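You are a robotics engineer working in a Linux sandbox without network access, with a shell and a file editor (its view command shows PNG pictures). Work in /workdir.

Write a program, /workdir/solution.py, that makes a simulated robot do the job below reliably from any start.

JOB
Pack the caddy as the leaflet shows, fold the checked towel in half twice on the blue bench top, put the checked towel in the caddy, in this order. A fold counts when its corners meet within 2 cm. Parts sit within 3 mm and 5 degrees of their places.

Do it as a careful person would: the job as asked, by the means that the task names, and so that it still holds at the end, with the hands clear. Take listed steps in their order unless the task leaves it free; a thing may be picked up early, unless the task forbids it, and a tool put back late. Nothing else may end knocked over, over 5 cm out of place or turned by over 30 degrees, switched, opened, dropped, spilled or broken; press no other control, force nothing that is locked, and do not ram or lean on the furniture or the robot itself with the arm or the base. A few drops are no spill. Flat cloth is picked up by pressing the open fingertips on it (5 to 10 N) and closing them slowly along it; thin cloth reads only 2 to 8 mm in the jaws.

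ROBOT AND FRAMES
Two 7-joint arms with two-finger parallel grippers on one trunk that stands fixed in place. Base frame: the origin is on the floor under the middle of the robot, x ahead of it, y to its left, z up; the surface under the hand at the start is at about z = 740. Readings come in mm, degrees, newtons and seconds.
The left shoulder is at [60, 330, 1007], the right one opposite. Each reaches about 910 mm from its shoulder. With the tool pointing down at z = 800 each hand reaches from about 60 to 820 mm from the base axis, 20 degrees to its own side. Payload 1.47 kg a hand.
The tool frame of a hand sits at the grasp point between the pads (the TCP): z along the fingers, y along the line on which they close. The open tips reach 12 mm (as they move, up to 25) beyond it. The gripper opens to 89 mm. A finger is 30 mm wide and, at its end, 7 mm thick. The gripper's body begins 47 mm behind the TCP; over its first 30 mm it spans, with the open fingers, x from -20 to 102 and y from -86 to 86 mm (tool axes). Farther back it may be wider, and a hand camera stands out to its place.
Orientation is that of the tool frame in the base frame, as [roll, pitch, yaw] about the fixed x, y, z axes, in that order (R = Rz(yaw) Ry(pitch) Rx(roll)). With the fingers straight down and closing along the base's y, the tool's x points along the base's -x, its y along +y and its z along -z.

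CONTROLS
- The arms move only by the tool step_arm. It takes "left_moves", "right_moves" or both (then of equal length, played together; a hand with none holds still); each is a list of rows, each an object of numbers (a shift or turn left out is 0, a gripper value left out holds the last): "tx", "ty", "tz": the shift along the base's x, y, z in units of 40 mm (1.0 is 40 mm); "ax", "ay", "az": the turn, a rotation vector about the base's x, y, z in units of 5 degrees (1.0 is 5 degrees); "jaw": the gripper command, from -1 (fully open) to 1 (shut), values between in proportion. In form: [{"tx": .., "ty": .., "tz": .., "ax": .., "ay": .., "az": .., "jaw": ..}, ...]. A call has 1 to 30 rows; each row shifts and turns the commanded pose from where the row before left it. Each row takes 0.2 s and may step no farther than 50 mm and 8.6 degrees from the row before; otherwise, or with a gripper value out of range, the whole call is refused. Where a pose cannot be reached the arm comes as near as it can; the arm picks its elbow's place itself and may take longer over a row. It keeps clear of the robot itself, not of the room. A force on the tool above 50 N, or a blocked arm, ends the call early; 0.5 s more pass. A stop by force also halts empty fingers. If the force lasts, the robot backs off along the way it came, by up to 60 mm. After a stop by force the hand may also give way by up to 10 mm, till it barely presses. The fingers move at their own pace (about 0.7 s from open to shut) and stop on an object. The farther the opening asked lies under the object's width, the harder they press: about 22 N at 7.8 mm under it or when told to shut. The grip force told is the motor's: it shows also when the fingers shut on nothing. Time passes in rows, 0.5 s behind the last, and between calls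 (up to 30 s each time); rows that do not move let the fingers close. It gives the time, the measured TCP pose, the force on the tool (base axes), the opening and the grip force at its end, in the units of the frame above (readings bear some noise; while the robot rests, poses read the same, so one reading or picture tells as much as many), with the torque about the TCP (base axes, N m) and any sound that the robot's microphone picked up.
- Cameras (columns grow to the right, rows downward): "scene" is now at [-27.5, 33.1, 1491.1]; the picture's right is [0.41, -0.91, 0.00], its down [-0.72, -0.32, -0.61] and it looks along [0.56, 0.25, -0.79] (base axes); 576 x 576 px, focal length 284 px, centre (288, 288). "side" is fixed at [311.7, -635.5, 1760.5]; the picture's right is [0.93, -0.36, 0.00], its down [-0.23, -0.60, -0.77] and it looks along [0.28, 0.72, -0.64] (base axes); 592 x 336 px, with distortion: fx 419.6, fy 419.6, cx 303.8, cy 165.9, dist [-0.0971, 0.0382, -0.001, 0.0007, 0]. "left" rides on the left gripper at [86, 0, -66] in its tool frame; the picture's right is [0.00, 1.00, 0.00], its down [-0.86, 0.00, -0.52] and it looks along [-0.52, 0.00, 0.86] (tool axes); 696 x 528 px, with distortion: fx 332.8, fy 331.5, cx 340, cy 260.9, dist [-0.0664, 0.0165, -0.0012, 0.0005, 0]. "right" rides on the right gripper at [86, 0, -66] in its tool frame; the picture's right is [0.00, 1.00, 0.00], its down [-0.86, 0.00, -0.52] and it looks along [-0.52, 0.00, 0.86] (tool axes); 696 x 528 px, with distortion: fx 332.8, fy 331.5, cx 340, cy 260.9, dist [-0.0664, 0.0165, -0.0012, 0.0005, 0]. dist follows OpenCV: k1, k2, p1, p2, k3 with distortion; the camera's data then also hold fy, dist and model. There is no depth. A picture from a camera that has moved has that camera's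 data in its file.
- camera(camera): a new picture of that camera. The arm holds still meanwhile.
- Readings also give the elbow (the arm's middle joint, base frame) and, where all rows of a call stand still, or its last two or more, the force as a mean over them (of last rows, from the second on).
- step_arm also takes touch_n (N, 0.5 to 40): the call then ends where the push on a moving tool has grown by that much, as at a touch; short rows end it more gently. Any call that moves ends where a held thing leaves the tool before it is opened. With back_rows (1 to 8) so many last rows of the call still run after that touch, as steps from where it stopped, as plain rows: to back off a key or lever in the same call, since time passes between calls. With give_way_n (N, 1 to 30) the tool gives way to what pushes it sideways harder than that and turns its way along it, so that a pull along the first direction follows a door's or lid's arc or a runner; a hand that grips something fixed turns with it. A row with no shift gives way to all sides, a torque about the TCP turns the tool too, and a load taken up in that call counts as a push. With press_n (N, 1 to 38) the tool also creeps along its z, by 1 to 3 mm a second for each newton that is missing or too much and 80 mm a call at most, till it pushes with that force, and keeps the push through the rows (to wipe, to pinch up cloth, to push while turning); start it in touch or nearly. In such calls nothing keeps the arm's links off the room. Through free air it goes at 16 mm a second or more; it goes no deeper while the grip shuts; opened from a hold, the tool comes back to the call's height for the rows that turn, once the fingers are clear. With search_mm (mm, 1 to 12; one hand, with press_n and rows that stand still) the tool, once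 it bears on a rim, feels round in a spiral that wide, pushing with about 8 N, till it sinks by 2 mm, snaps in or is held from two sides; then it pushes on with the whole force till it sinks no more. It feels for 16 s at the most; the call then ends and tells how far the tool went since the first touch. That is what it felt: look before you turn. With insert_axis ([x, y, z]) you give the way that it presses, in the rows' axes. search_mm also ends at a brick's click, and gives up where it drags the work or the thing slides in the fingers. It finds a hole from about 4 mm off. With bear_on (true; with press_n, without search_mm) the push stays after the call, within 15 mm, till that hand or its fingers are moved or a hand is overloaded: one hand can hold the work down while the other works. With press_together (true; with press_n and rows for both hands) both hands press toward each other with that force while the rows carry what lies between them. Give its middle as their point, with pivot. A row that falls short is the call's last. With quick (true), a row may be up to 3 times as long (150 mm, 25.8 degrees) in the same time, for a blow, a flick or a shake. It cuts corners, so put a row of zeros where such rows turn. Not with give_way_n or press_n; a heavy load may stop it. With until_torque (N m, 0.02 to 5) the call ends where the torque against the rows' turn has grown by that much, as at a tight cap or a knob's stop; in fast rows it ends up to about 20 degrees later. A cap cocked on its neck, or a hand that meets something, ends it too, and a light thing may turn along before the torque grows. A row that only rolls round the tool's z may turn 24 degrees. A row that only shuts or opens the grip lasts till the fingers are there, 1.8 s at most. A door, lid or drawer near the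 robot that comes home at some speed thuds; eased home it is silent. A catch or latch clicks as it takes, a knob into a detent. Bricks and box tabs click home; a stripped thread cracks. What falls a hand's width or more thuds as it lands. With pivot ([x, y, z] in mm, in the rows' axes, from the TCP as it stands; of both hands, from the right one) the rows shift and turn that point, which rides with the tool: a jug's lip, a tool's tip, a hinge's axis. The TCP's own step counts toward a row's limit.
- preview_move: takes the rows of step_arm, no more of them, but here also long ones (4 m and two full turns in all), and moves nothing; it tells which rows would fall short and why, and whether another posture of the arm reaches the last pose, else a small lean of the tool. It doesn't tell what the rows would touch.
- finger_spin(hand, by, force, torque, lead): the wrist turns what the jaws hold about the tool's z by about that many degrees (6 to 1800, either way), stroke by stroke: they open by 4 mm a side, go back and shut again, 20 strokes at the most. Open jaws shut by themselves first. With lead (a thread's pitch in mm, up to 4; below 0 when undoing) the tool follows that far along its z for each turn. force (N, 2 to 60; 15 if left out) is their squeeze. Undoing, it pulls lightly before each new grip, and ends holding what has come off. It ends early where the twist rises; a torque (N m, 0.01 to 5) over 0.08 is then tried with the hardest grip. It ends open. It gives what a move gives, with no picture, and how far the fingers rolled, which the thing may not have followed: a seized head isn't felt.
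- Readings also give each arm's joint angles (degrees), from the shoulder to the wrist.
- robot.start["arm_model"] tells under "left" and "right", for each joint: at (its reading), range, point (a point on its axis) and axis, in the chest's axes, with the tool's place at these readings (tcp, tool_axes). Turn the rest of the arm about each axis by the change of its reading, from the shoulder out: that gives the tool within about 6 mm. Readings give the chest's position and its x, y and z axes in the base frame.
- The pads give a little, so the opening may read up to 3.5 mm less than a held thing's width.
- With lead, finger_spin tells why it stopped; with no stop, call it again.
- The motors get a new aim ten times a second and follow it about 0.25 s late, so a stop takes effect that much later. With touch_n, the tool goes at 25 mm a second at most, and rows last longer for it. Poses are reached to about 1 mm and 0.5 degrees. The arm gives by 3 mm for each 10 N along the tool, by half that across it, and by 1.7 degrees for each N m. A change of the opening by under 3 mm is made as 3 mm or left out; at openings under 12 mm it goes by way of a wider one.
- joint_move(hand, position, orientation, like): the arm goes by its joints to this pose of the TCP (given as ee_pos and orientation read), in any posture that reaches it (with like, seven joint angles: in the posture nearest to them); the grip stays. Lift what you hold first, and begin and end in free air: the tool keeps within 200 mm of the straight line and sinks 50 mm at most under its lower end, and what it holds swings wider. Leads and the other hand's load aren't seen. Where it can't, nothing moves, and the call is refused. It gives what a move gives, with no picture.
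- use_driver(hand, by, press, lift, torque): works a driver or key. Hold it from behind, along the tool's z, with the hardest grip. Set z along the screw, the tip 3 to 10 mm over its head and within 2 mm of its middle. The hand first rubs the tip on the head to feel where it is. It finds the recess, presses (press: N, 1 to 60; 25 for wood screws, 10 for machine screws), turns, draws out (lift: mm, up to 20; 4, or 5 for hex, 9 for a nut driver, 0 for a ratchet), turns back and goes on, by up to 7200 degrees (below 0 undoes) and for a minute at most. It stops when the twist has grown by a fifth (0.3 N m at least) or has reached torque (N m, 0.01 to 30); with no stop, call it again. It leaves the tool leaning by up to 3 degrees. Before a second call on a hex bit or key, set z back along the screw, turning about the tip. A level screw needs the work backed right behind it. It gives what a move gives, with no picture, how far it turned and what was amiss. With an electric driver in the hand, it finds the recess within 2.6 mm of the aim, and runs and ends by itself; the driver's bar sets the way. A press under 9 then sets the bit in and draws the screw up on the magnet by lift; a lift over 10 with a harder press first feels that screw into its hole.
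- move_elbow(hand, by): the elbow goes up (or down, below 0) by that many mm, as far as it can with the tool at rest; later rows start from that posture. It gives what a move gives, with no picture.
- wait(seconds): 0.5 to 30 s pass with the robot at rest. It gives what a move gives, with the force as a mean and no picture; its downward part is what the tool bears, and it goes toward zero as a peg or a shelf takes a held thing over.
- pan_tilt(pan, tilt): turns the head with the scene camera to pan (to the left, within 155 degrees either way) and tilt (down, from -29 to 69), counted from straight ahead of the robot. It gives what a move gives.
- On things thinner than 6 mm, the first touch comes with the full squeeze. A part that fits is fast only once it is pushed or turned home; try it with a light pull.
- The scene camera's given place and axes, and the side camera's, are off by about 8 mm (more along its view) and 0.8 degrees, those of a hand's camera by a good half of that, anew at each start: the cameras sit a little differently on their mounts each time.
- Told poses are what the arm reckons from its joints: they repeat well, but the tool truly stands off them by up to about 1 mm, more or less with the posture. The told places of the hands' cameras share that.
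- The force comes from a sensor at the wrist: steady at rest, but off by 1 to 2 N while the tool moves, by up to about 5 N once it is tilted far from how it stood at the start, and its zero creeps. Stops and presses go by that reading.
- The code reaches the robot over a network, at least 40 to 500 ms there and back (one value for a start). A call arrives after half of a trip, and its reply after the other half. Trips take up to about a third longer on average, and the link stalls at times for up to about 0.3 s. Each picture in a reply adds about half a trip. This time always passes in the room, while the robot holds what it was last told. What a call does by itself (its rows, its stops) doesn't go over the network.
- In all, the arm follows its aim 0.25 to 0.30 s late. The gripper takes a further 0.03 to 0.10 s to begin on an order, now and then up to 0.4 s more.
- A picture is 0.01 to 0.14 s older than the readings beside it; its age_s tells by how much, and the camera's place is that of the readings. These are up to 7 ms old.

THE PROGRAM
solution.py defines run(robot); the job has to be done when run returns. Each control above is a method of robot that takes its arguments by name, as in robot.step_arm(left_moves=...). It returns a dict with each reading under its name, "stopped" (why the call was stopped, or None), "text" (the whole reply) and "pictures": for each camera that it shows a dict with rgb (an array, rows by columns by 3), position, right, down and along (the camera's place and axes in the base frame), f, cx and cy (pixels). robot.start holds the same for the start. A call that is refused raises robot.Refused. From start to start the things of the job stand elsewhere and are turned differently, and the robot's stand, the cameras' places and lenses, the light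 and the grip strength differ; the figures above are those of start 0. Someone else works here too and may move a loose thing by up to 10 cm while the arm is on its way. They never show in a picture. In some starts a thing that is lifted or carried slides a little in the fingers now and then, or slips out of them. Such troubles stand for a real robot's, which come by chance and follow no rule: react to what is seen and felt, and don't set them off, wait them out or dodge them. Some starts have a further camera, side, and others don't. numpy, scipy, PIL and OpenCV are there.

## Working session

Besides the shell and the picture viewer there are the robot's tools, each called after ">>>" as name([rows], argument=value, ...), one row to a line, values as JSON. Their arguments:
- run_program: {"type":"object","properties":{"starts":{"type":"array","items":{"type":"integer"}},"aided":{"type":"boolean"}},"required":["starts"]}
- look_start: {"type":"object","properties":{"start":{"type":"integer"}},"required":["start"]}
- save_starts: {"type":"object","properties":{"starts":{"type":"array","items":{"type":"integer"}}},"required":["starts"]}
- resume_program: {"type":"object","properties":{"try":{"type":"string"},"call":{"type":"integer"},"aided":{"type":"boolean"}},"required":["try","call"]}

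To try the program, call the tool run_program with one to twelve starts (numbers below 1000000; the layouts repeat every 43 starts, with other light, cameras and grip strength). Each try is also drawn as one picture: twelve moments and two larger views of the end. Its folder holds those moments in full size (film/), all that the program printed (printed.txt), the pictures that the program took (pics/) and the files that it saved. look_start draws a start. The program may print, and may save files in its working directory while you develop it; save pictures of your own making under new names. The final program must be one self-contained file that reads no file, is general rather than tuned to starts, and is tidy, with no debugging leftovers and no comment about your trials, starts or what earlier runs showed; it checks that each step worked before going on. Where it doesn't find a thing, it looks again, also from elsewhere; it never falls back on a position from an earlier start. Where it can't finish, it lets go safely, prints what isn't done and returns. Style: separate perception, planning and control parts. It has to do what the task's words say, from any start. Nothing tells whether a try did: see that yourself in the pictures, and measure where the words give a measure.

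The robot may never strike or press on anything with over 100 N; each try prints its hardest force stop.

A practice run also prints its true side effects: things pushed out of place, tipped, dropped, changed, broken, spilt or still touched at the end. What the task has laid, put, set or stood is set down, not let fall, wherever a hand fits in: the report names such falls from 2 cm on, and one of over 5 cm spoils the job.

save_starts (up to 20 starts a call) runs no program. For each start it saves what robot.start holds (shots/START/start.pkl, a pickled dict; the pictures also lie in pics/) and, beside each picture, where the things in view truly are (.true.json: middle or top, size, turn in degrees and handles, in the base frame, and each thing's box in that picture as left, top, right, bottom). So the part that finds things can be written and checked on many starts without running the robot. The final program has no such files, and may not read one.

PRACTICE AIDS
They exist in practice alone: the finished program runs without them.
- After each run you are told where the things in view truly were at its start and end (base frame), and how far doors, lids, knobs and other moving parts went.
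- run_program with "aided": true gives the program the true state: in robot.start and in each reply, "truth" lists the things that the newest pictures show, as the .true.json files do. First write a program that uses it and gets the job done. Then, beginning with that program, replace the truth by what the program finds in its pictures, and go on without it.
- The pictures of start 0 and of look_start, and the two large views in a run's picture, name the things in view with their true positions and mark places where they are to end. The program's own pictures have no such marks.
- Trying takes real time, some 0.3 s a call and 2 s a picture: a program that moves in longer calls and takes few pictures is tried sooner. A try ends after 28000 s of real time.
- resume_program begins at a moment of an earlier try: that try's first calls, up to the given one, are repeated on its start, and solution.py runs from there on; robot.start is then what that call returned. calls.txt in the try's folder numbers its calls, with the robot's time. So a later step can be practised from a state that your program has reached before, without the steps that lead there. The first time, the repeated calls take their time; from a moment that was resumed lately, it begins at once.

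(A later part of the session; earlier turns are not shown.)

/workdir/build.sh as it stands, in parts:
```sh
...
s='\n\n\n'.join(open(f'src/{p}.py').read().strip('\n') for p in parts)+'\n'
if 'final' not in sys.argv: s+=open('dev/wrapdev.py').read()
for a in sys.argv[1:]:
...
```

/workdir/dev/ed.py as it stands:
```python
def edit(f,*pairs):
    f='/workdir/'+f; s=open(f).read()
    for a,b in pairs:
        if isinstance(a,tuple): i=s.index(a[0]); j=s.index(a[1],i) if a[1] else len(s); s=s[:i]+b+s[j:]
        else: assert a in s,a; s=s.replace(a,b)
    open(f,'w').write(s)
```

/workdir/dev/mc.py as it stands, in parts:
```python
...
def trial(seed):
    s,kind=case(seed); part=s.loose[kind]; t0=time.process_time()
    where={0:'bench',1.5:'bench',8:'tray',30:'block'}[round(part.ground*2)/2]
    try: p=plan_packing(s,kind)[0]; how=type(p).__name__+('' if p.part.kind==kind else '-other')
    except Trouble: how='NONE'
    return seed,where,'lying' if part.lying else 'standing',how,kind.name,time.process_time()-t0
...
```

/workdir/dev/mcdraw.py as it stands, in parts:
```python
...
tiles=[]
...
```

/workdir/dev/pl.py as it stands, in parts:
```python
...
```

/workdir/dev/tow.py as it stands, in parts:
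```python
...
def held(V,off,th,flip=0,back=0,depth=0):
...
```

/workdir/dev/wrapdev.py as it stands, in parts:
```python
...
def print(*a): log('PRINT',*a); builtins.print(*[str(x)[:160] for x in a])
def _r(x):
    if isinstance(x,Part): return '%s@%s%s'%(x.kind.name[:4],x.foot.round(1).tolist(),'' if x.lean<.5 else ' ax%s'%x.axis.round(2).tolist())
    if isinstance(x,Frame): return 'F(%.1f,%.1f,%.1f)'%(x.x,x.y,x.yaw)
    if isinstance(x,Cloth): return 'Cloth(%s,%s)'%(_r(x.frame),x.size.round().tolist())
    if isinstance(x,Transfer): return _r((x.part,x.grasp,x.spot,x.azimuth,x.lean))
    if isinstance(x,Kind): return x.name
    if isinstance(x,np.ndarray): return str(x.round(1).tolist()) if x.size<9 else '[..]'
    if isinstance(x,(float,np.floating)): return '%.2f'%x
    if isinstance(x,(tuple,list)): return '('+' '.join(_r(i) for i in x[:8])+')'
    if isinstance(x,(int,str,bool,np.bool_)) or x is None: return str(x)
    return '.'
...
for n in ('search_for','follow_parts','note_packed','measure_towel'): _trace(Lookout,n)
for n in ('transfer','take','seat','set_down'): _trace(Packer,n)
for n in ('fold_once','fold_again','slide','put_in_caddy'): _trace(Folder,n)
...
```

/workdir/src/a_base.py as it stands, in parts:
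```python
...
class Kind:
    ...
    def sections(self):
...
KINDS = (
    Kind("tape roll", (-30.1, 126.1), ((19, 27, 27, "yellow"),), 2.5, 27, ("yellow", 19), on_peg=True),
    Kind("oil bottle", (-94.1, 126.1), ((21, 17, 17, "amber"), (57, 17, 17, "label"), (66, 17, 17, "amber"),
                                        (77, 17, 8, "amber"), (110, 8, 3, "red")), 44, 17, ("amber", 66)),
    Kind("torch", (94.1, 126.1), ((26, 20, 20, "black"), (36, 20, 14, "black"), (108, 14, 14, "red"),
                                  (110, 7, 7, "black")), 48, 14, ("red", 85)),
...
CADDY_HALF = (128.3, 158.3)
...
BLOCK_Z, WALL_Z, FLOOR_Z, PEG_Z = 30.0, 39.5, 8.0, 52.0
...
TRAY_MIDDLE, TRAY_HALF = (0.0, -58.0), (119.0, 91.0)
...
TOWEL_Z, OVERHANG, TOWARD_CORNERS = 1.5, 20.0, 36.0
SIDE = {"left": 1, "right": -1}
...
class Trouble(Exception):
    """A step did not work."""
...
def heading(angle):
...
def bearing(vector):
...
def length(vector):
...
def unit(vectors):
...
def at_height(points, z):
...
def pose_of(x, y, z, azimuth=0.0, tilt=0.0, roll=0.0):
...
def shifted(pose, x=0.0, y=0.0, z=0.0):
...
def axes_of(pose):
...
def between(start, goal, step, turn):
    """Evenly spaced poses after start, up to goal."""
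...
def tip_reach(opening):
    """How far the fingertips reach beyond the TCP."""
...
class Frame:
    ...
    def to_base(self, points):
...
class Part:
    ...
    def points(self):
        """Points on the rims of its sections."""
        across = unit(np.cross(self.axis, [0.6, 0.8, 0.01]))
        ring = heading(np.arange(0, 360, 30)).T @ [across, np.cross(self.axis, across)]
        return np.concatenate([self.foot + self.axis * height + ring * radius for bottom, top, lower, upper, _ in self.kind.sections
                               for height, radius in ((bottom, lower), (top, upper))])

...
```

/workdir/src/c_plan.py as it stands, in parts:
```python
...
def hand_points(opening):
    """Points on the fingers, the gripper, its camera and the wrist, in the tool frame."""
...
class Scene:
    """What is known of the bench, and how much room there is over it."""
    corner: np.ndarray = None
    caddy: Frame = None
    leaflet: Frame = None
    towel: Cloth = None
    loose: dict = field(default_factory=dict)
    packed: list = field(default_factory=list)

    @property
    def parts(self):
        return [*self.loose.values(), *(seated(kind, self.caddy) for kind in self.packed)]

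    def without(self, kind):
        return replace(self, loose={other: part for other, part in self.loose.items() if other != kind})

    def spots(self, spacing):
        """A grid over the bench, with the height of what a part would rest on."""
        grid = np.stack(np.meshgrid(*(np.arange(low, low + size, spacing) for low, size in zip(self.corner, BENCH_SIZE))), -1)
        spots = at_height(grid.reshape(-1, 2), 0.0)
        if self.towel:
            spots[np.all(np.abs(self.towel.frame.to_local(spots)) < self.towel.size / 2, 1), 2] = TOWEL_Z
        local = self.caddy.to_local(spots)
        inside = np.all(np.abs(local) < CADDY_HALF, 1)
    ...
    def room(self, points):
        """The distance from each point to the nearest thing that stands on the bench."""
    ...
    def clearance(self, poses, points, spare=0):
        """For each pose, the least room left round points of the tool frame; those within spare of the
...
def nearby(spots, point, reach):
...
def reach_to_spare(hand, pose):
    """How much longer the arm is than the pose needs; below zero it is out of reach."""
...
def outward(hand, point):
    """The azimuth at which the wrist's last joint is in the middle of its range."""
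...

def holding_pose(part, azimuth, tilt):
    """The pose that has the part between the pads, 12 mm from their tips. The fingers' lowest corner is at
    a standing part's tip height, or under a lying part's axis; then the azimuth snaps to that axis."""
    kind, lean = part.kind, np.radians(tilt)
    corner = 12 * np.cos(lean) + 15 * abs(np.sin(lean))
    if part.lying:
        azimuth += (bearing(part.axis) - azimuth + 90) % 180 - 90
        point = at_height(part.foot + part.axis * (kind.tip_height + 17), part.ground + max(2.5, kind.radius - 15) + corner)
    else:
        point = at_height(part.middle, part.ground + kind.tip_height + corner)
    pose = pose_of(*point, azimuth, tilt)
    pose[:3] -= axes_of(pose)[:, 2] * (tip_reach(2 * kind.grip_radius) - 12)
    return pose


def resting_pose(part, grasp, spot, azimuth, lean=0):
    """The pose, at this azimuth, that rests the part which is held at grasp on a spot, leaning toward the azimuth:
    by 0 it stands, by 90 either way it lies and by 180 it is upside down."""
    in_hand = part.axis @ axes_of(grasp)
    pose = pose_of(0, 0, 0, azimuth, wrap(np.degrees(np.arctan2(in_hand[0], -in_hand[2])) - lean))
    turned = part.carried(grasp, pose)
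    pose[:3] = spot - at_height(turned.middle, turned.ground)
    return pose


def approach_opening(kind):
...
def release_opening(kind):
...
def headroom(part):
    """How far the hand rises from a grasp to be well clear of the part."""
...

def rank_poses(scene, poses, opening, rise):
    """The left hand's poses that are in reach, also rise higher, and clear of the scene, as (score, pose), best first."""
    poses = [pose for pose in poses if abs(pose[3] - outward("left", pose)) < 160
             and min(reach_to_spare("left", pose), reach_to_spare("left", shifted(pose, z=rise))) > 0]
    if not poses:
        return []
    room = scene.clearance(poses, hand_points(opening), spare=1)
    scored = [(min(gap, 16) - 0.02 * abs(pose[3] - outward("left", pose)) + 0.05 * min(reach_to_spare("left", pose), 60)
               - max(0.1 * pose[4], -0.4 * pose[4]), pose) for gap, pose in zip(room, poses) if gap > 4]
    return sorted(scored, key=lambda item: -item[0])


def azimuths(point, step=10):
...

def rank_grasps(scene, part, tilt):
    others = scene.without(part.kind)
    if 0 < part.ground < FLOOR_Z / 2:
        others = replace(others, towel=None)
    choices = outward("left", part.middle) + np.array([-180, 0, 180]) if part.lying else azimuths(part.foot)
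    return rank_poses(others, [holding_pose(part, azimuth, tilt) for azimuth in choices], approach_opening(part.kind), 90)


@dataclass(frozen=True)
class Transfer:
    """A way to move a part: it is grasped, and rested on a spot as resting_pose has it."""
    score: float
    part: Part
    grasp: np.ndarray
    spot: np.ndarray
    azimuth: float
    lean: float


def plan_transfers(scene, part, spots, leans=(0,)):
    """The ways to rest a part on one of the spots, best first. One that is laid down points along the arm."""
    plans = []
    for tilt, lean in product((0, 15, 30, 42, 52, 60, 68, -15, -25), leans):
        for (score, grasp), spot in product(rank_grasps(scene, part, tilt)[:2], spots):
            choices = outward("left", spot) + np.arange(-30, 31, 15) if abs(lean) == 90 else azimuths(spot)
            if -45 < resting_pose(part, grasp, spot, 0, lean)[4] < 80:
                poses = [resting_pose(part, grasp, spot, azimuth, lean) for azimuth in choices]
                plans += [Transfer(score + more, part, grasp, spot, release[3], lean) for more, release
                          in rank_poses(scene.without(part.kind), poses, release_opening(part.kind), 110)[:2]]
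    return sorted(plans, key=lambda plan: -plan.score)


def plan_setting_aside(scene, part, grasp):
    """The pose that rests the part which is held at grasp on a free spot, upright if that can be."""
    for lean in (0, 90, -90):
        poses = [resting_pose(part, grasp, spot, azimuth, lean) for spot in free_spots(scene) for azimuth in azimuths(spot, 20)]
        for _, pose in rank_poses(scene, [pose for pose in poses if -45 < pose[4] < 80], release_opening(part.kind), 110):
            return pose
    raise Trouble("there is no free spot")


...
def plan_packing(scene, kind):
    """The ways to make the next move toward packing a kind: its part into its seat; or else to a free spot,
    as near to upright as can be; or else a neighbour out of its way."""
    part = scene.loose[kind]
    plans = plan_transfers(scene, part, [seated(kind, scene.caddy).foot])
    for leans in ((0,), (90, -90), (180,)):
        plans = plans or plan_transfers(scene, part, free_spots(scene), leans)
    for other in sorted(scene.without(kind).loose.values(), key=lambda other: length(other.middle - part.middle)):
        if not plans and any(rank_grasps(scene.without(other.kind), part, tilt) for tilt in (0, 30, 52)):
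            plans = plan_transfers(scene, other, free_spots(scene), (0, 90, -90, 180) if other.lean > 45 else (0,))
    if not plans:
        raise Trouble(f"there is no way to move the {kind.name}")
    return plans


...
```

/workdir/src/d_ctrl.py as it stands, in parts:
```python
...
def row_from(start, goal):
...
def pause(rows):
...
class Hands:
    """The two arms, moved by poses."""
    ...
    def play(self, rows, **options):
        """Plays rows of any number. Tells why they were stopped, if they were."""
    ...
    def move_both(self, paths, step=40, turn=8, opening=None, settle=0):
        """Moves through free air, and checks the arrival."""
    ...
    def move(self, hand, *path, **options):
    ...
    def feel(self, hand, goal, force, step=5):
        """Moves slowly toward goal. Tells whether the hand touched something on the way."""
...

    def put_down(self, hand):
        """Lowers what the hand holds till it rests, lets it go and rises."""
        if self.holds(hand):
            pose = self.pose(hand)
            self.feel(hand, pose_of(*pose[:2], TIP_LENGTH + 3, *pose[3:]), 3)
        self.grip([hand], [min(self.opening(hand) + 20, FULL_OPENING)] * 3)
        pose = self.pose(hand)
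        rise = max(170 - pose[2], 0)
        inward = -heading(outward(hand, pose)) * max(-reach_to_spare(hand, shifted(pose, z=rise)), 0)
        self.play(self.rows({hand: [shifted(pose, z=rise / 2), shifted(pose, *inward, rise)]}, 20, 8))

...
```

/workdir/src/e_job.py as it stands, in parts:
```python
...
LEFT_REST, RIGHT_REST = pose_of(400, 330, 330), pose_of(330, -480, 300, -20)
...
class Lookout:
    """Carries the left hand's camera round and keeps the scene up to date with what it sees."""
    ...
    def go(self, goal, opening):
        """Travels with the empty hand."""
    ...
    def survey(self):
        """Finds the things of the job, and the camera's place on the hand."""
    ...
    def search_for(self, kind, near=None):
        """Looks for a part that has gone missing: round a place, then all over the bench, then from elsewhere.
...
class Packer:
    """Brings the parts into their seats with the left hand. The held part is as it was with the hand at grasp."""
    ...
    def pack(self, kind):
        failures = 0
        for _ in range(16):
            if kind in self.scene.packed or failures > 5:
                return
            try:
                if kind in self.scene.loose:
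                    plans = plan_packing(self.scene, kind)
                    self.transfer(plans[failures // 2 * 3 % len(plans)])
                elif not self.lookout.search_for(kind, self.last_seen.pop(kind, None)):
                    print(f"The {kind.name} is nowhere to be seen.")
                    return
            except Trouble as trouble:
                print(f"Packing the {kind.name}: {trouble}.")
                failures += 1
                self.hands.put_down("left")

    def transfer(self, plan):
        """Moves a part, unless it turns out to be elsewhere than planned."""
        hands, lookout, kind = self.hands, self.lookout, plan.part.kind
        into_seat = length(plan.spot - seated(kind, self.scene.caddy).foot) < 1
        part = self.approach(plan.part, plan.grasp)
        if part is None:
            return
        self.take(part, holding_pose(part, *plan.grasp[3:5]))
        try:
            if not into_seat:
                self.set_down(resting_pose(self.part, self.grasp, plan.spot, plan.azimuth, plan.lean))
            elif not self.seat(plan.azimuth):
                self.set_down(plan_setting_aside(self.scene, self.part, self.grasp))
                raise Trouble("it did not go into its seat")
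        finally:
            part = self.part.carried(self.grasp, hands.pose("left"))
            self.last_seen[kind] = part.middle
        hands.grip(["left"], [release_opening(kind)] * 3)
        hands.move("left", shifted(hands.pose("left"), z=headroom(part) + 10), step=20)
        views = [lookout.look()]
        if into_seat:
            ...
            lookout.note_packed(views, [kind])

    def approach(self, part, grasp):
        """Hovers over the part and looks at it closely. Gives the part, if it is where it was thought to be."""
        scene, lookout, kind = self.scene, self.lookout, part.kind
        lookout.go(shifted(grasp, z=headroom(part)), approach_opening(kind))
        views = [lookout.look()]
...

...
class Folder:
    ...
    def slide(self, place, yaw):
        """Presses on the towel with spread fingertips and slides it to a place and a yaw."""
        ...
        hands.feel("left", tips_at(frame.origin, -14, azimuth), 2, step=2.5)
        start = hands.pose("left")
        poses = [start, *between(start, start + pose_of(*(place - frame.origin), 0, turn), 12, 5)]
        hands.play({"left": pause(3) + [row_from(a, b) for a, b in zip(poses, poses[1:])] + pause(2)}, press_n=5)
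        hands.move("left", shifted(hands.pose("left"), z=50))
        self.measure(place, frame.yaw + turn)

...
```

View /workdir/view/a.png

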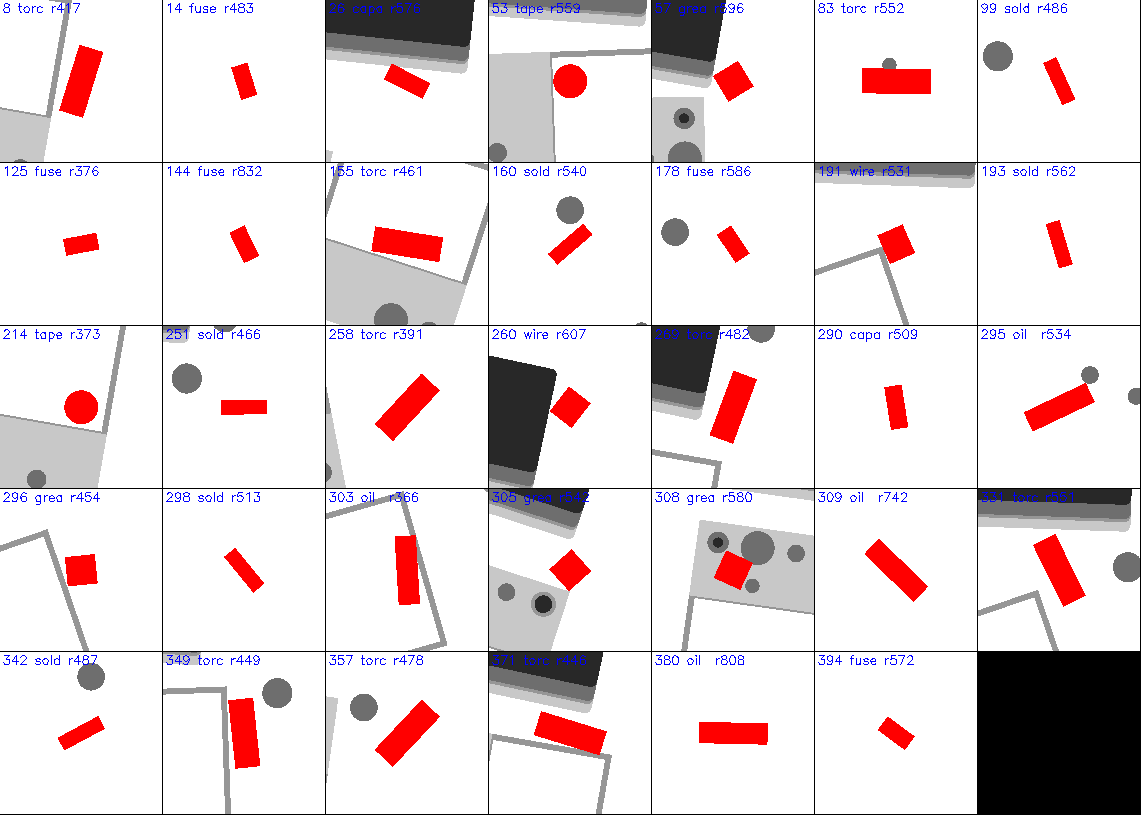

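```bash
cd /workdir/dev; cat > /tmp/e7.py <<'EOF'
from ed import edit
edit('src/a_base.py',
(('        """Points on the rims of its sections."""','    @property\n    def ground'),'''        """Points on rings round its sections."""
        across = unit(np.cross(self.axis, [0.6, 0.8, 0.01]))
        ring = heading(np.arange(0, 360, 30)).T @ [across, np.cross(self.axis, across)]
        return np.concatenate([self.foot + self.axis * height + ring * radius for bottom, top, lower, upper, _ in self.kind.sections
                               for height, radius in np.linspace((bottom, lower), (top, upper), 2 + (top - bottom) // 18)])

'''))
edit('src/c_plan.py',
(('def holding_pose(','def resting_pose('),'''def along_part(part, azimuth):
    """The nearest azimuth that has the fingers on both sides of a lying part."""
    return azimuth + (bearing(part.axis) - azimuth + 90) % 180 - 90 if part.lying else azimuth


def holding_pose(part, azimuth, tilt):
    """The pose that has the part between the pads, 12 mm from their tips. The fingers' lowest corner is at
    a standing part's tip height, or under a lying part's axis."""
    kind, lean = part.kind, np.radians(tilt)
    corner = 12 * np.cos(lean) + 15 * abs(np.sin(lean))
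    tips = max(3.5, kind.radius - 15) if part.lying else kind.tip_height
    pose = pose_of(*part.waist[:2], part.ground + tips + corner, along_part(part, azimuth), tilt)
    pose[:3] -= axes_of(pose)[:, 2] * (tip_reach(2 * kind.grip_radius) - 12)
    return pose


def pressing_pose(part, azimuth, tilt, roll):
    """The pose that has the fingertips, one radius apart, astride a lying part or on top of a standing one."""
    kind = part.kind
    height, short = (kind.radius, 0.87 * kind.grip_radius) if part.lying else (kind.height, 0)
    pose = pose_of(*part.waist[:2], part.ground + height + 15 * abs(np.sin(np.radians(tilt))), along_part(part, azimuth), tilt, roll)
    pose[:3] -= axes_of(pose)[:, 2] * (tip_reach(kind.grip_radius) + short)
    return pose


'''),
(('def rank_grasps(','@dataclass(frozen=True)\nclass Transfer'),'''def azimuths_at(part):
    return outward("left", part.middle) + np.array([-180, 0, 180]) if part.lying else azimuths(part.foot)


def rank_grasps(scene, part, tilt):
    others = scene.without(part.kind)
    if part.lying or part.ground > 0:
        others = replace(others, towel=None)
    return rank_poses(others, [holding_pose(part, azimuth, tilt) for azimuth in azimuths_at(part)], approach_opening(part.kind), 90)


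'''),
('def plan_setting_aside(','''@dataclass(frozen=True)
class Drag:
    """A way to move a part that cannot be grasped: it is pressed on and dragged by shift."""
    score: float
    part: Part
    press: np.ndarray
    shift: np.ndarray


def plan_drags(scene, part):
    """The ways to drag a part to where it can be grasped, best first."""
    others = replace(scene.without(part.kind), towel=None)
    rolls = (0, -14, 14, -28, 28) if part.lying else (0,)
    presses = [pressing_pose(part, *angles) for angles in product(azimuths_at(part), (0, 20, 40, -20), rolls)]
    presses = sorted(rank_poses(others, presses, part.kind.grip_radius, 50, 2), key=lambda item: 0.2 * abs(item[1][5]) - item[0])
    body, shares = part.points[part.points[:, 2] > part.ground + 4], np.linspace(0, 1, 9)
    plans = []
    for spot in nearby(scene.spots(16), part.middle, 110):
        shift = at_height(spot - part.middle, 0)
        touching = np.sum(others.room(body + shares[:, None, None] * shift) < 2, 1)
        if abs(spot[2] - part.ground) > 3 or np.any(spot[:2] < scene.corner + 50) or touching.max() > touching[0] or touching[-1]:
            continue
        ways = (press for _, press in presses[:6] if reach_to_spare("left", shifted(press, *shift)) > 0
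                and others.clearance([shifted(press, *shift * share) for share in shares], hand_points(part.kind.grip_radius)).min() > 1)
        for press in islice(ways, 1):
            grasps = [score for tilt in (0, 30) for score, _ in rank_grasps(scene, replace(part, foot=part.foot + shift), tilt)]
            if grasps:
                plans.append(Drag(max(grasps) - 0.06 * length(shift) - 8 * (spot[2] == TOWEL_Z), part, press, shift))
    return sorted(plans, key=lambda plan: -plan.score)


def plan_setting_aside('''),
('def rank_poses(scene, poses, opening, rise):','def rank_poses(scene, poses, opening, rise, margin=4):'),
('zip(room, poses) if gap > 4]','zip(room, poses) if gap > margin]'),
('''as near to upright as can be; or else a neighbour out of its way."""''','''as near to upright as can be; or else a neighbour out of its way; or else a drag into the open."""'''),
('''    if not plans:
        raise Trouble(f"there is no way to move the {kind.name}")''','''    plans = plans or plan_drags(scene, part)
    if not plans:
        raise Trouble(f"there is no way to move the {kind.name}")'''))
edit('src/a_base.py',
('''    @property
    def lean(self):''','''    @property
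    def waist(self):
        """The point on its axis where it is held."""
        return self.foot + self.axis * (self.kind.tip_height + 17)

    @property
    def lean(self):'''))
EOF
./py /tmp/e7.py; export OMP_NUM_THREADS=1 OPENBLAS_NUM_THREADS=1; time ./py mc.py 600; ./py mcdraw.py
```

```text
27 layouts
('bench', 'lying', 'Drag') 18
('bench', 'lying', 'Transfer') 226
('bench', 'lying', 'Transfer-other') 23
('bench', 'standing', 'Drag') 1
('bench', 'standing', 'Transfer') 248
('bench', 'standing', 'Transfer-other') 2
('block', 'lying', 'Drag') 2
('block', 'lying', 'Transfer') 14
('block', 'standing', 'Transfer') 31
('tray', 'lying', 'Drag') 3
('tray', 'lying', 'Transfer') 12
('tray', 'standing', 'Drag') 3
('tray', 'standing', 'Transfer') 17
max time 2.1514264979999993
[]
real	1m25.713s
user	2m47.980s
sys	0m0.788s
Traceback (most recent call last):
  File "/workdir/dev/mcdraw.py", line 13, in <module>
    tiles+=[tiles[0]*0]*(-len(tiles)%7)
            ~~~~~^^^
IndexError: list index out of range
```

View /workdir/view/a.png

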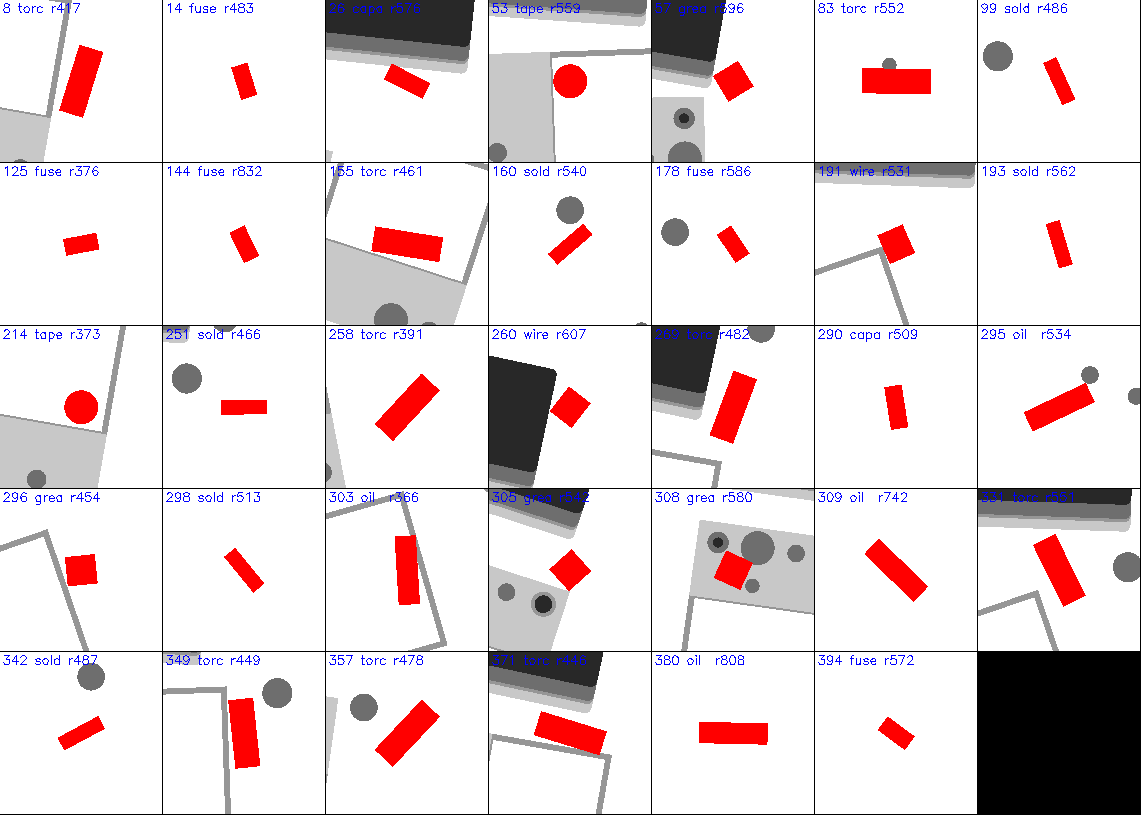

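```bash
cd /workdir/dev; cat > /tmp/e8.py <<'EOF'
from ed import edit
edit('src/d_ctrl.py',
('    def put_down(','''    def slide(self, hand, change, force):
        """Keeps pressing with the fingertips while the pose changes."""
        start = self.pose(hand)
        poses = [start, *between(start, start + change, 12, 5)]
        self.play({hand: pause(3) + [row_from(a, b) for a, b in zip(poses, poses[1:])] + pause(2)}, press_n=force)

    def put_down('''))
edit('src/e_job.py',
(('''        start = hands.pose("left")
        poses = [start, *between(start, start + pose_of(*(place''','        hands.move("left", shifted(hands.pose("left"), z=50))'),
'''        hands.slide("left", pose_of(*(place - frame.origin), 0, turn), 5)
'''),
(('''                    plans = plan_packing(self.scene, kind)''','''                elif not self.lookout.search_for'''),'''                    self.last_seen[kind] = self.scene.loose[kind].middle
                    plans = plan_packing(self.scene, kind)
                    if not plans:
                        del self.scene.loose[kind]
                        raise Trouble("there is no way to move it")
                    plan = plans[failures // 2 * 3 % len(plans)]
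                    (self.drag if isinstance(plan, Drag) else self.transfer)(plan)
'''),
('part = self.approach(plan.part, plan.grasp)','part = self.approach(plan.part, plan.grasp, approach_opening(kind))'),
('''    def approach(self, part, grasp):''','''    def drag(self, plan):
        """Presses on a part and drags it, unless it turns out to be elsewhere than planned."""
        hands, kind = self.hands, plan.part.kind
        part = self.approach(plan.part, plan.press, kind.grip_radius)
        if part is None:
            return
        press = pressing_pose(part, *plan.press[3:])
        del self.scene.loose[kind]
        hands.move("left", shifted(press, z=15), step=15)
        if not hands.feel("left", shifted(press, z=-9), 1.5, step=2.5) or hands.pose("left")[2] > press[2] + 6:
            raise Trouble("the fingers did not come down on it")
        hands.slide("left", pose_of(*plan.shift), 3)
        hands.move("left", shifted(hands.pose("left"), z=45), step=10)
        self.last_seen[kind] = part.middle + plan.shift

    def approach(self, part, pose, opening):'''),
('lookout.go(shifted(grasp, z=headroom(part)), approach_opening(kind))','lookout.go(shifted(pose, z=headroom(part)), opening)'))
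edit('src/c_plan.py',
('''    plans = plans or plan_drags(scene, part)
    if not plans:
        raise Trouble(f"there is no way to move the {kind.name}")
    return plans
''','''    return plans or plan_drags(scene, part)
'''))
edit('dev/wrapdev.py',("('transfer','take','seat','set_down')","('transfer','drag','take','seat','set_down')"),
("    if isinstance(x,Kind)","    if isinstance(x,Drag): return _r((x.part,x.press,x.shift))\n    if isinstance(x,Kind)"))
edit('dev/mc.py',("except Trouble: how","except IndexError: how"))
EOF
./py /tmp/e8.py; cat knock.py; cat > dragtest.py <<'EOF'


# experiment: lay parts next to the caddy's wall, then let the normal packing recover them
def _corner_part(packer,kind,where):
    hands,lookout,scene=packer.hands,packer.lookout,packer.scene
    part=scene.loose[kind]; c=scene.caddy; r=kind.radius
    lie=kind.height>30
    if where=='tray': sides=[((s*(TRAY_HALF[0]-r-17),TRAY_MIDDLE[1]+(0 if lie else -42)),(s*16,0 if lie else -20),90) for s in(1,-1)]; z=FLOOR_Z
    else: sides=[((s*(CADDY_HALF[0]+r+40),-40),(-s*38,0),90) for s in(1,-1)]+[((0,s*(CADDY_HALF[1]+r+40)),(0,-s*38),0) for s in(1,-1)]; z=0
    for tilt in (42,52,60,30,68,0):
      for _,grasp in rank_grasps(scene,part,tilt)[:2]:
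        for loc,push,along in sides:
          spot=at_height(c.to_base(loc),z)
          if np.any(spot[:2]<scene.corner+60): continue
          for az,lean in product((c.yaw+along+k*180 for k in range(-3,3)),(90,-90) if lie else (0,)):
            pose=resting_pose(part,grasp,spot,az,lean)
            if not -45<pose[4]<60: continue
            if not rank_poses(replace(scene.without(kind),towel=None),[pose],release_opening(kind),110,2): continue
            packer.transfer(Transfer(0,part,grasp,spot,az,lean))
            lookout.search_for(kind,spot); p=scene.loose[kind]; shift=at_height(np.array(push)@c.axes,0)
            o=replace(scene.without(kind),towel=None)
            P=[pressing_pose(p,*a) for a in product(azimuths_at(p),(0,20),(0,-14,14,-28,28) if lie else (0,))]
            P=[q for _,q in rank_poses(o,P,kind.grip_radius,50,2) if o.clearance([shifted(q,*shift)],hand_points(kind.grip_radius))[0]>.5]
            if P: packer.drag(Drag(0,p,P[0],shift))
            print('cornered',kind.name,where,len(P)); return
    print('could not corner',kind.name)
def _run(robot):
    hands=Hands(robot); lookout=Lookout(hands)
    start={hand:hands.pose(hand) for hand in SIDE}
    hands.move_both({hand:[pose_of(*pose[:2],max(pose[2],310),*pose[3:])] for hand,pose in start.items()})
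    hands.move("right",pose_of(*RIGHT_REST[:3],start["right"][3]),RIGHT_REST)
    lookout.survey(); packer=Packer(hands,lookout)
    for i,kind in enumerate(KINDS):
        try: _corner_part(packer,kind,'tray' if i in(0,3,6) else 'wall')
        except Exception as e: print('corner failed',kind.name,repr(e)[:80]); hands.put_down('left')
        packer.pack(kind)
    print('packed',len(lookout.scene.packed))
EOF
cd ..; ./build.sh dev/dragtest.py
```

```text
_pack_all=Packer.pack_all
def pack_all(self):
    H=self.hands; rng=np.random.default_rng(int(self.scene.caddy.x*10))
    for i in rng.permutation(8)[:4]:
        k=KINDS[i]
        try:
            plan=plan_transfers(self.scene,self.scene.loose[k],free_spots(self.scene))[0]
            p=self.approach(plan.part,plan.grasp); self.take(p,holding_pose(p,*plan.grasp[3:5]))
            spot=plan.spot if rng.random()<.5 else at_height(p.foot*.7+plan.spot*.3,0)
            if self.scene.room(at_height(spot,15))<75: spot=plan.spot
            g=resting_pose(self.part,self.grasp,spot,outward('left',spot)+rng.uniform(-90,90)*(spot is plan.spot)); self.carry(shifted(g,z=30))
            g=shifted(g,z=28); g[4]+=48 if g[4]<20 else -48; g[2]+=10*(g[4]<0); H.move('left',g); H.grip(['left'],[89]*3); H.put_down('left'); self.last_seen[k]=spot
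            self.lookout.search_for(k,spot); t=[t for t in LOG[-1]['truth'] if k.name.split()[-1 if k.name=='wire reel' else 0] in t['name'] and 'run' not in t['name']]
            f=self.scene.loose.get(k); builtins.print('knocked',k.name[:5],t and t[0]['tilt'],f and round(f.lean),t and f and (f.middle+[0,0,835]-t[0]['centre']).round().astype(int))
        except Exception as e: builtins.print('knock',k.name,repr(e)[:80]); H.put_down('left')
    _pack_all(self); raise Trouble('end of test')
Packer.pack_all=pack_all
1877 lines
```

>>> run_program(starts=[34,35,37,39], aided=true)

```text
start 34: the program ran to its end; ended at 693 s after 340 calls; force stops 0; side effects: none; picture: runs/043_start34/film.png
truly, at the start (base frame, mm): wooden caddy middle [418.0, 619.0, 861.0], turned -90.0 degrees; oil bottle middle [525.0, 263.0, 890.0], turned 71.0 degrees; tape roll middle [610.0, 162.0, 844.0], turned -21.0 degrees; round capacitor middle [516.0, -23.0, 869.0], turned -96.0 degrees; pocket torch middle [614.0, 444.0, 890.0], turned -95.0 degrees; grease tin middle [679.0, 351.0, 858.0], turned 165.0 degrees; solder tube middle [504.0, -97.0, 872.0], turned -143.0 degrees; copper wire reel middle [572.0, 69.0, 860.0], turned -115.0 degrees; fuse tube middle [700.0, 12.0, 862.0], turned -172.0 degrees; checked towel middle [352.0, 174.0, 836.0], its own corners [[203.0, 2.0, 836.0], [482.0, -10.0, 836.0], [493.0, 345.0, 836.0], [224.0, 359.0, 836.0]], 100% lying open; blue bench top top [585.0, 395.0, 835.0], turned -90.0 degrees; caddy top [360.0, 620.0, 843.0], turned -90.0 degrees
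truly, at the end (base frame, mm): wooden caddy middle [419.0, 620.0, 861.0], turned -91.0 degrees; oil bottle middle [546.0, 713.0, 898.0], turned 14.0 degrees; tape roll middle [546.0, 648.0, 874.0], turned 50.0 degrees; round capacitor middle [545.0, 586.0, 877.0], turned 79.0 degrees; pocket torch middle [543.0, 524.0, 898.0], turned -148.0 degrees; grease tin middle [485.0, 713.0, 866.0], turned 143.0 degrees; solder tube middle [484.0, 648.0, 880.0], turned -116.0 degrees; copper wire reel middle [484.0, 587.0, 868.0], turned -82.0 degrees; fuse tube middle [482.0, 525.0, 870.0], turned -121.0 degrees; checked towel middle [352.0, 174.0, 836.0], its own corners [[203.0, 2.0, 836.0], [482.0, -10.0, 836.0], [493.0, 345.0, 836.0], [224.0, 359.0, 836.0]], 100% lying open; blue bench top top [585.0, 395.0, 835.0], turned -90.0 degrees; caddy top [361.0, 620.0, 843.0], turned -91.0 degrees; caddy leaflet middle [704.0, 710.0, 968.0], turned -88.0 degrees; open fan base middle [540.0, -490.0, 775.0], turned -90.0 degrees
could not corner tape roll
cornered oil bottle wall 6
cornered torch wall 6
could not corner capacitor
cornered solder tube wall 6
Packing the solder tube: there is no free way for the hand.
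Packing the solder tube: the left hand did not get to its pose.
Packing the solder tube: the left hand did not get to its pose.
Packing the solder tube: the left hand did not get to its pose.
cornered grease tin wall 17
could not corner fuse tube
corner failed wire reel Refused('row 1 steps farther than a row can; nothing moved')
packed 8

start 35: the program ran to its end; ended at 522 s after 252 calls; force stops 2, the hardest at 50 N; side effects: none; picture: runs/043_start35/film.png
truly, at the start (base frame, mm): wooden caddy middle [393.0, 738.0, 861.0], turned 98.0 degrees; oil bottle middle [361.0, -8.0, 890.0], turned -118.0 degrees; tape roll middle [576.0, 243.0, 844.0], turned -107.0 degrees; round capacitor middle [528.0, 433.0, 869.0], turned 52.0 degrees; pocket torch middle [572.0, 493.0, 890.0], turned 87.0 degrees; grease tin middle [448.0, 519.0, 858.0], turned -25.0 degrees; solder tube middle [652.0, 293.0, 872.0], turned 142.0 degrees; copper wire reel middle [637.0, 27.0, 860.0], turned 35.0 degrees; fuse tube middle [423.0, 21.0, 862.0], turned 174.0 degrees; checked towel middle [327.0, 222.0, 836.0], its own corners [[193.0, 39.0, 836.0], [472.0, 50.0, 836.0], [453.0, 404.0, 836.0], [183.0, 395.0, 836.0]], 99% lying open; blue bench top top [585.0, 445.0, 835.0], turned -90.0 degrees; caddy top [450.0, 746.0, 843.0], turned 98.0 degrees; caddy leaflet middle [740.0, 585.0, 968.0], turned -96.0 degrees; run capacitor middle [481.0, -228.0, 749.0], turned -82.0 degrees
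truly, at the end (base frame, mm): wooden caddy middle [393.0, 737.0, 861.0], turned 98.0 degrees; oil bottle middle [281.0, 627.0, 898.0], turned 13.0 degrees; tape roll middle [272.0, 690.0, 874.0], turned -27.0 degrees; round capacitor middle [263.0, 752.0, 877.0], turned -6.0 degrees; pocket torch middle [255.0, 813.0, 898.0], turned 47.0 degrees; grease tin middle [404.0, 390.0, 860.0], turned -76.0 degrees; solder tube middle [332.0, 698.0, 880.0], turned -50.0 degrees; copper wire reel middle [637.0, 27.0, 860.0], turned 35.0 degrees; fuse tube middle [423.0, 21.0, 862.0], turned 174.0 degrees; checked towel middle [328.0, 222.0, 836.0], its own corners [[193.0, 39.0, 836.0], [472.0, 50.0, 836.0], [460.0, 402.0, 836.0], [183.0, 395.0, 836.0]], 100% lying open; blue bench top top [585.0, 445.0, 835.0], turned -90.0 degrees; caddy top [450.0, 745.0, 843.0], turned 98.0 degrees; open fan base middle [540.0, -440.0, 775.0], turned -90.0 degrees
could not corner tape roll
cornered oil bottle wall 3
Packing the oil bottle: stopped in row 13 (left hand): the force on the tool passed its limit at 50 N (the readings are from after the stop); the commanded pose
cornered torch wall 7
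Packing the torch: stopped in row 14 (left hand): the force on the tool passed its limit at 50 N (the readings are from after the stop); the commanded pose is n
could not corner capacitor
corner failed solder tube Trouble('the left hand did not get to its pose')
The left arm keeps its posture: it found no way there; nothing moved
corner failed grease tin Trouble('the left hand did not get to its pose')
The left arm keeps its posture: it found no way there; nothing moved
Packing the grease tin: the left hand did not get to its pose.
Packing the grease tin: the left hand did not get to its pose.
Packing the grease tin: the left hand did not get to its pose.
Packing the grease tin: the left hand did not get to its pose.
Packing the grease tin: the left hand did not get to its pose.
Packing the grease tin: the left hand did not get to its pose.
could not corner fuse tube
Packing the fuse tube: the left hand did not get to its pose.
Packing the fuse tube: the left hand did not get to its pose.
Packing the fuse tube: the left hand did not get to its pose.
Packing the fuse tube: the left hand did not get to its pose.
Packing the fuse tube: the left hand did not get to its pose.
Packing the fuse tube: the left hand did not get to its pose.
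corner failed wire reel Trouble('the left hand did not get to its pose')
Packing the wire reel: the left hand did not get to its pose.
Packing the wire reel: the left hand did not get to its pose.
Packing the wire reel: the left hand did not get to its pose.
Packing the wire reel: the left hand did not get to its pose.
Packing the wire reel: the left hand did not get to its pose.
Packing the wire reel: the left hand did not get to its pose.
packed 5

start 37: the program ran to its end; ended at 503 s after 212 calls; force stops 0; side effects: none; picture: runs/043_start37/film.png
truly, at the start (base frame, mm): wooden caddy middle [405.0, 585.0, 861.0], turned -174.0 degrees; oil bottle middle [542.0, -95.0, 890.0], turned 41.0 degrees; tape roll middle [614.0, 93.0, 844.0], turned 148.0 degrees; round capacitor middle [524.0, 101.0, 869.0], turned -78.0 degrees; pocket torch middle [543.0, 330.0, 890.0], turned 131.0 degrees; grease tin middle [566.0, 227.0, 858.0], turned 127.0 degrees; solder tube middle [486.0, -43.0, 872.0], turned -10.0 degrees; copper wire reel middle [664.0, 257.0, 860.0], turned 114.0 degrees; fuse tube middle [681.0, -9.0, 862.0], turned 46.0 degrees; checked towel middle [361.0, 195.0, 836.0], its own corners [[221.0, 17.0, 836.0], [500.0, 18.0, 836.0], [494.0, 372.0, 836.0], [224.0, 374.0, 836.0]], 99% lying open; blue bench top top [585.0, 395.0, 835.0], turned -90.0 degrees; caddy top [398.0, 643.0, 843.0], turned -174.0 degrees; caddy leaflet middle [719.0, 589.0, 968.0], turned -98.0 degrees
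truly, at the end (base frame, mm): wooden caddy middle [405.0, 584.0, 861.0], turned -174.0 degrees; oil bottle middle [513.0, 468.0, 898.0], turned 156.0 degrees; tape roll middle [449.0, 462.0, 874.0], turned -170.0 degrees; round capacitor middle [387.0, 454.0, 877.0], turned -10.0 degrees; pocket torch middle [326.0, 448.0, 898.0], turned 173.0 degrees; grease tin middle [566.0, 227.0, 858.0], turned 127.0 degrees; solder tube middle [468.0, 408.0, 846.0], turned -79.0 degrees; copper wire reel middle [664.0, 257.0, 860.0], turned 114.0 degrees; fuse tube middle [681.0, -9.0, 862.0], turned 46.0 degrees; checked towel middle [363.0, 193.0, 836.0], its own corners [[221.0, 17.0, 836.0], [500.0, 18.0, 836.0], [507.0, 356.0, 836.0], [231.0, 375.0, 836.0]], 99% lying open; blue bench top top [585.0, 395.0, 835.0], turned -90.0 degrees; caddy top [398.0, 642.0, 843.0], turned -174.0 degrees; caddy leaflet middle [719.0, 589.0, 968.0], turned -98.0 degrees; open fan base middle [540.0, -490.0, 775.0], turned -90.0 degrees
could not corner tape roll
cornered oil bottle wall 10
cornered torch wall 6
could not corner capacitor
cornered solder tube wall 4
EXC Refused('row 1 steps farther than a row can; nothing moved') ['play', 'call', '_answer']

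start 39: the program ran to its end; ended at 693 s after 336 calls; force stops 1, the hardest at 50 N; side effects: none; picture: runs/043_start39/film.png
truly, at the start (base frame, mm): wooden caddy middle [355.0, 568.0, 861.0], turned -10.0 degrees; oil bottle middle [367.0, -110.0, 890.0], turned 168.0 degrees; tape roll middle [642.0, 209.0, 844.0], turned 98.0 degrees; round capacitor middle [656.0, 112.0, 869.0], turned 103.0 degrees; pocket torch middle [541.0, 316.0, 890.0], turned -77.0 degrees; grease tin middle [529.0, 199.0, 858.0], turned -9.0 degrees; solder tube middle [551.0, -120.0, 872.0], turned -174.0 degrees; copper wire reel middle [666.0, 327.0, 860.0], turned -143.0 degrees; fuse tube middle [646.0, -69.0, 862.0], turned 45.0 degrees; checked towel middle [338.0, 132.0, 836.0], its own corners [[206.0, -53.0, 836.0], [485.0, -39.0, 836.0], [462.0, 315.0, 836.0], [193.0, 304.0, 836.0]], 100% lying open; blue bench top top [585.0, 345.0, 835.0], turned -90.0 degrees; caddy top [345.0, 511.0, 843.0], turned -10.0 degrees; caddy leaflet middle [669.0, 627.0, 968.0], turned -103.0 degrees
truly, at the end (base frame, mm): wooden caddy middle [355.0, 568.0, 861.0], turned -10.0 degrees; oil bottle middle [283.0, 709.0, 898.0], turned -75.0 degrees; tape roll middle [347.0, 697.0, 874.0], turned 172.0 degrees; round capacitor middle [408.0, 687.0, 877.0], turned 150.0 degrees; pocket torch middle [486.0, 681.0, 910.0], turned -66.0 degrees; grease tin middle [273.0, 648.0, 866.0], turned 161.0 degrees; solder tube middle [384.0, 735.0, 846.0], turned -100.0 degrees; copper wire reel middle [398.0, 626.0, 868.0], turned -35.0 degrees; fuse tube middle [459.0, 616.0, 870.0], turned 115.0 degrees; checked towel middle [338.0, 132.0, 836.0], its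 own corners [[206.0, -53.0, 836.0], [485.0, -39.0, 836.0], [462.0, 315.0, 836.0], [193.0, 304.0, 836.0]], 100% lying open; blue bench top top [585.0, 345.0, 835.0], turned -90.0 degrees; caddy top [345.0, 511.0, 843.0], turned -10.0 degrees; caddy leaflet middle [669.0, 627.0, 968.0], turned -103.0 degrees; open fan base middle [540.0, -540.0, 775.0], turned -90.0 degrees; run capacitor middle [480.0, -328.0, 749.0], turned -82.0 degrees
could not corner tape roll
cornered oil bottle wall 12
cornered torch wall 12
Packing the torch: stopped in row 17 (left hand): the arm was blocked; the commanded pose is now the measured one.
could not corner capacitor
cornered solder tube wall 7
Packing the solder tube: stopped in row 8 (left hand): the force on the tool passed its limit at 50 N (the readings are from after the stop); the commanded pose
Packing the solder tube: stopped in row 14 (left hand): the arm was blocked; the commanded pose is now the measured one.
Packing the solder tube: stopped in row 4 (left hand): the arm was blocked (hand on something outside); the commanded pose is now the measured one.
Packing the solder tube: stopped in row 3 (left hand): the arm was blocked (hand on something outside); the commanded pose is now the measured one.
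Packing the solder tube: stopped in row 3 (left hand): the arm was blocked (hand on something outside); the commanded pose is now the measured one.
Packing the solder tube: stopped in row 3 (left hand): the arm was blocked (hand on something outside); the commanded pose is now the measured one.
cornered grease tin wall 10
could not corner fuse tube
cornered wire reel wall 10
packed 6
```

```bash
cd /workdir/runs; f() { sed 's/(left hand): //; s/; the commanded.*//' | cut -c1-175; }; echo == 35; grep -B7 -A3 -m1 'PRINT Packing the oil' 043_start35/log.txt | f;  grep -B5 -m1 'PRINT Packing the torch' 043_start35/log.txt | f; echo == 39;  grep -B7 -m1 'PRINT Packing the torch' 043_start39/log.txt | f;  grep -B5 -m1 'PRINT Packing the solder' 043_start39/log.txt | f; echo == 37; grep -B5 -A14 -m1 Traceback 043_start37/log.txt | f | grep -v '^    '
```

```text
== 35
 145.7    refine_part (0.21 oil @[282.6, 633.5, 8.0])
 145.7    refine_part (0.25 oil @[281.3, 627.8, 30.0])
 145.7    search_part (0.51 oil @[316.1, 923.0, 0.0])
 145.7    search_part (0.92 oil @[392.1, 938.6, 17.0] ax[-0.98, -0.2, 0.0])
 145.7    search_for True
 145.7 > transfer ((oil @[392.1, 938.6, 17.0] ax[-0.98, -0.2, 0.0] [329.1, 926.1, 30.9, 191.2, -15.0, 0.0] [280.8, 627.3, 8.0] 113.40 0))
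 150.4    . l 23 [326.7, 909.4, 197.5, 114.3, 8.5, -1.2] F [0.1, -0.6, 0.3] w 52.0 0.0 q [-35, 34, -43, 69, 18, 77, 40] E [200, 473, 1228] stopped in row 13 the force on the t
 150.4 PRINT Packing the oil bottle: stopped in row 13 the force on the tool passed its limit at 50 N (the readings are from after the stop)
 152.0    . l 3 [328.4, 908.2, 195.9, 114.2, 7.4, -1.2] F [0.7, -4.0, -0.3] w 72.0 0.1 q [-36, 35, -42, 68, 19, 78, 39] E [199, 476, 1226] 
 152.9    . l 1 [328.4, 908.2, 195.9, 114.2, 7.4, -1.2] F [0.6, -3.9, -0.3] w 72.0 0.1 q [-36, 35, -42, 68, 19, 78, 39] E [199, 476, 1226] 
 152.9 > transfer ((oil @[392.1, 938.6, 17.0] ax[-0.98, -0.2, 0.0] [329.1, 926.1, 30.9, 191.2, -15.0, 0.0] [280.8, 627.3, 8.0] 113.40 0))
 256.6    search_part (0.30 torc@[345.4, 930.2, 0.0])
 256.6    search_part (0.80 torc@[425.9, 927.9, 20.0] ax[-1.0, -0.01, 0.0])
 256.6    search_for True
 256.6 > transfer ((torc@[425.9, 927.9, 20.0] ax[-1.0, -0.01, 0.0] [357.6, 927.1, 32.8, 180.6, -15.0, 0.0] [255.2, 813.1, 8.0] 58.00 0))
 261.4    . l 22 [370.7, 913.0, 205.0, 119.3, 8.2, -2.1] F [0.2, -0.1, 1.0] w 46.4 0.0 q [-36, 42, -45, 56, 24, 84, 47] E [218, 492, 1200] stopped in row 14 the force on the t
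 261.4 PRINT Packing the torch: stopped in row 14 the force on the tool passed its limit at 50 N (the readings are from after the stop)
== 39
 231.5    refine_part (0.63 torc@[339.3, 766.0, 20.0] ax[1.0, -0.09, 0.0])
 231.5 > take (torc@[339.3, 766.0, 20.0] ax[1.0, -0.09, 0.0] [407.4, 760.1, 32.8, -5.0, -15.0, 0.0])
 232.7    . l 1 [406.8, 759.4, 94.5, -5.2, -14.9, 0.0] F [0.5, 0.1, 0.5] w 45.6 0.0 q [-32, 26, -17, 90, -5, 75, -52] E [197, 436, 1249] 
 236.0    . l 13 ('touch_n', 6) [406.9, 760.8, 33.6, -4.7, -15.0, -0.1] F [0.4, 0.1, 0.6] w 45.6 0.0 q [-33, 30, -17, 94, -4, 67, -51] E [210, 445, 1237] 
 239.2    . l 8 [407.0, 760.8, 33.7, -4.7, -15.0, -0.1] F [0.5, 0.1, 0.7] w 27.2 26.9 q [-33, 30, -17, 94, -4, 67, -51] E [210, 445, 1237] 
 239.2 > seat (-49.79)
 244.2    . l 17 [457.5, 676.8, 138.7, -49.0, 69.3, 2.3] F [-0.1, 0.2, -0.6] w 27.2 26.4 q [-62, 28, -5, 97, 62, 96, -132] E [143, 493, 1242] stopped in row 17 the arm was blo
 244.2 PRINT Packing the torch: stopped in row 17 the arm was blocked
 405.6    search_part (1.06 sold@[347.7, 745.3, 11.5] ax[0.98, -0.22, 0.0])
 405.6    search_part (0.58 sold@[404.2, 732.1, 74.0] ax[-0.0, -0.0, -1.0])
 405.6    search_for True
 405.6 > drag ((sold@[347.7, 745.3, 11.5] ax[0.98, -0.22, 0.0] [403.0, 749.8, 42.3, -12.5, 0.0, -28.0] [0.7, 55.9, 0.0]))
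 409.3    . l 8 [403.1, 746.1, 158.3, -12.1, 0.9, -27.2] F [0.4, 0.3, 0.7] w 11.6 0.1 q [94, -52, -117, 57, -25, 112, -46] E [124, 571, 1170] stopped in row 8 the force on the
 409.3 PRINT Packing the solder tube: stopped in row 8 the force on the tool passed its limit at 50 N (the readings are from after the stop)
== 37
 500.3    search_part (0.29 sold@[496.3, 400.6, 0.0])
 500.3    search_part (0.86 sold@[431.9, 399.2, 11.5] ax[0.98, 0.2, 0.0])
 500.3    search_part (0.51 sold@[516.5, 409.1, 74.0] ax[-0.0, -0.0, -1.0])
 500.3    search_for True
 500.3 > drag ((sold@[431.9, 399.2, 11.5] ax[0.98, 0.2, 0.0] [487.0, 393.5, 42.3, 11.2, 0.0, 28.0] [45.4, -44.3, 0.0]))
 500.3 Traceback (most recent call last):
  File "solution.py", line 1839, in run
  File "solution.py", line 1876, in _run
  File "solution.py", line 1480, in pack
  File "solution.py", line 1811, in g
  File "solution.py", line 1516, in drag
```

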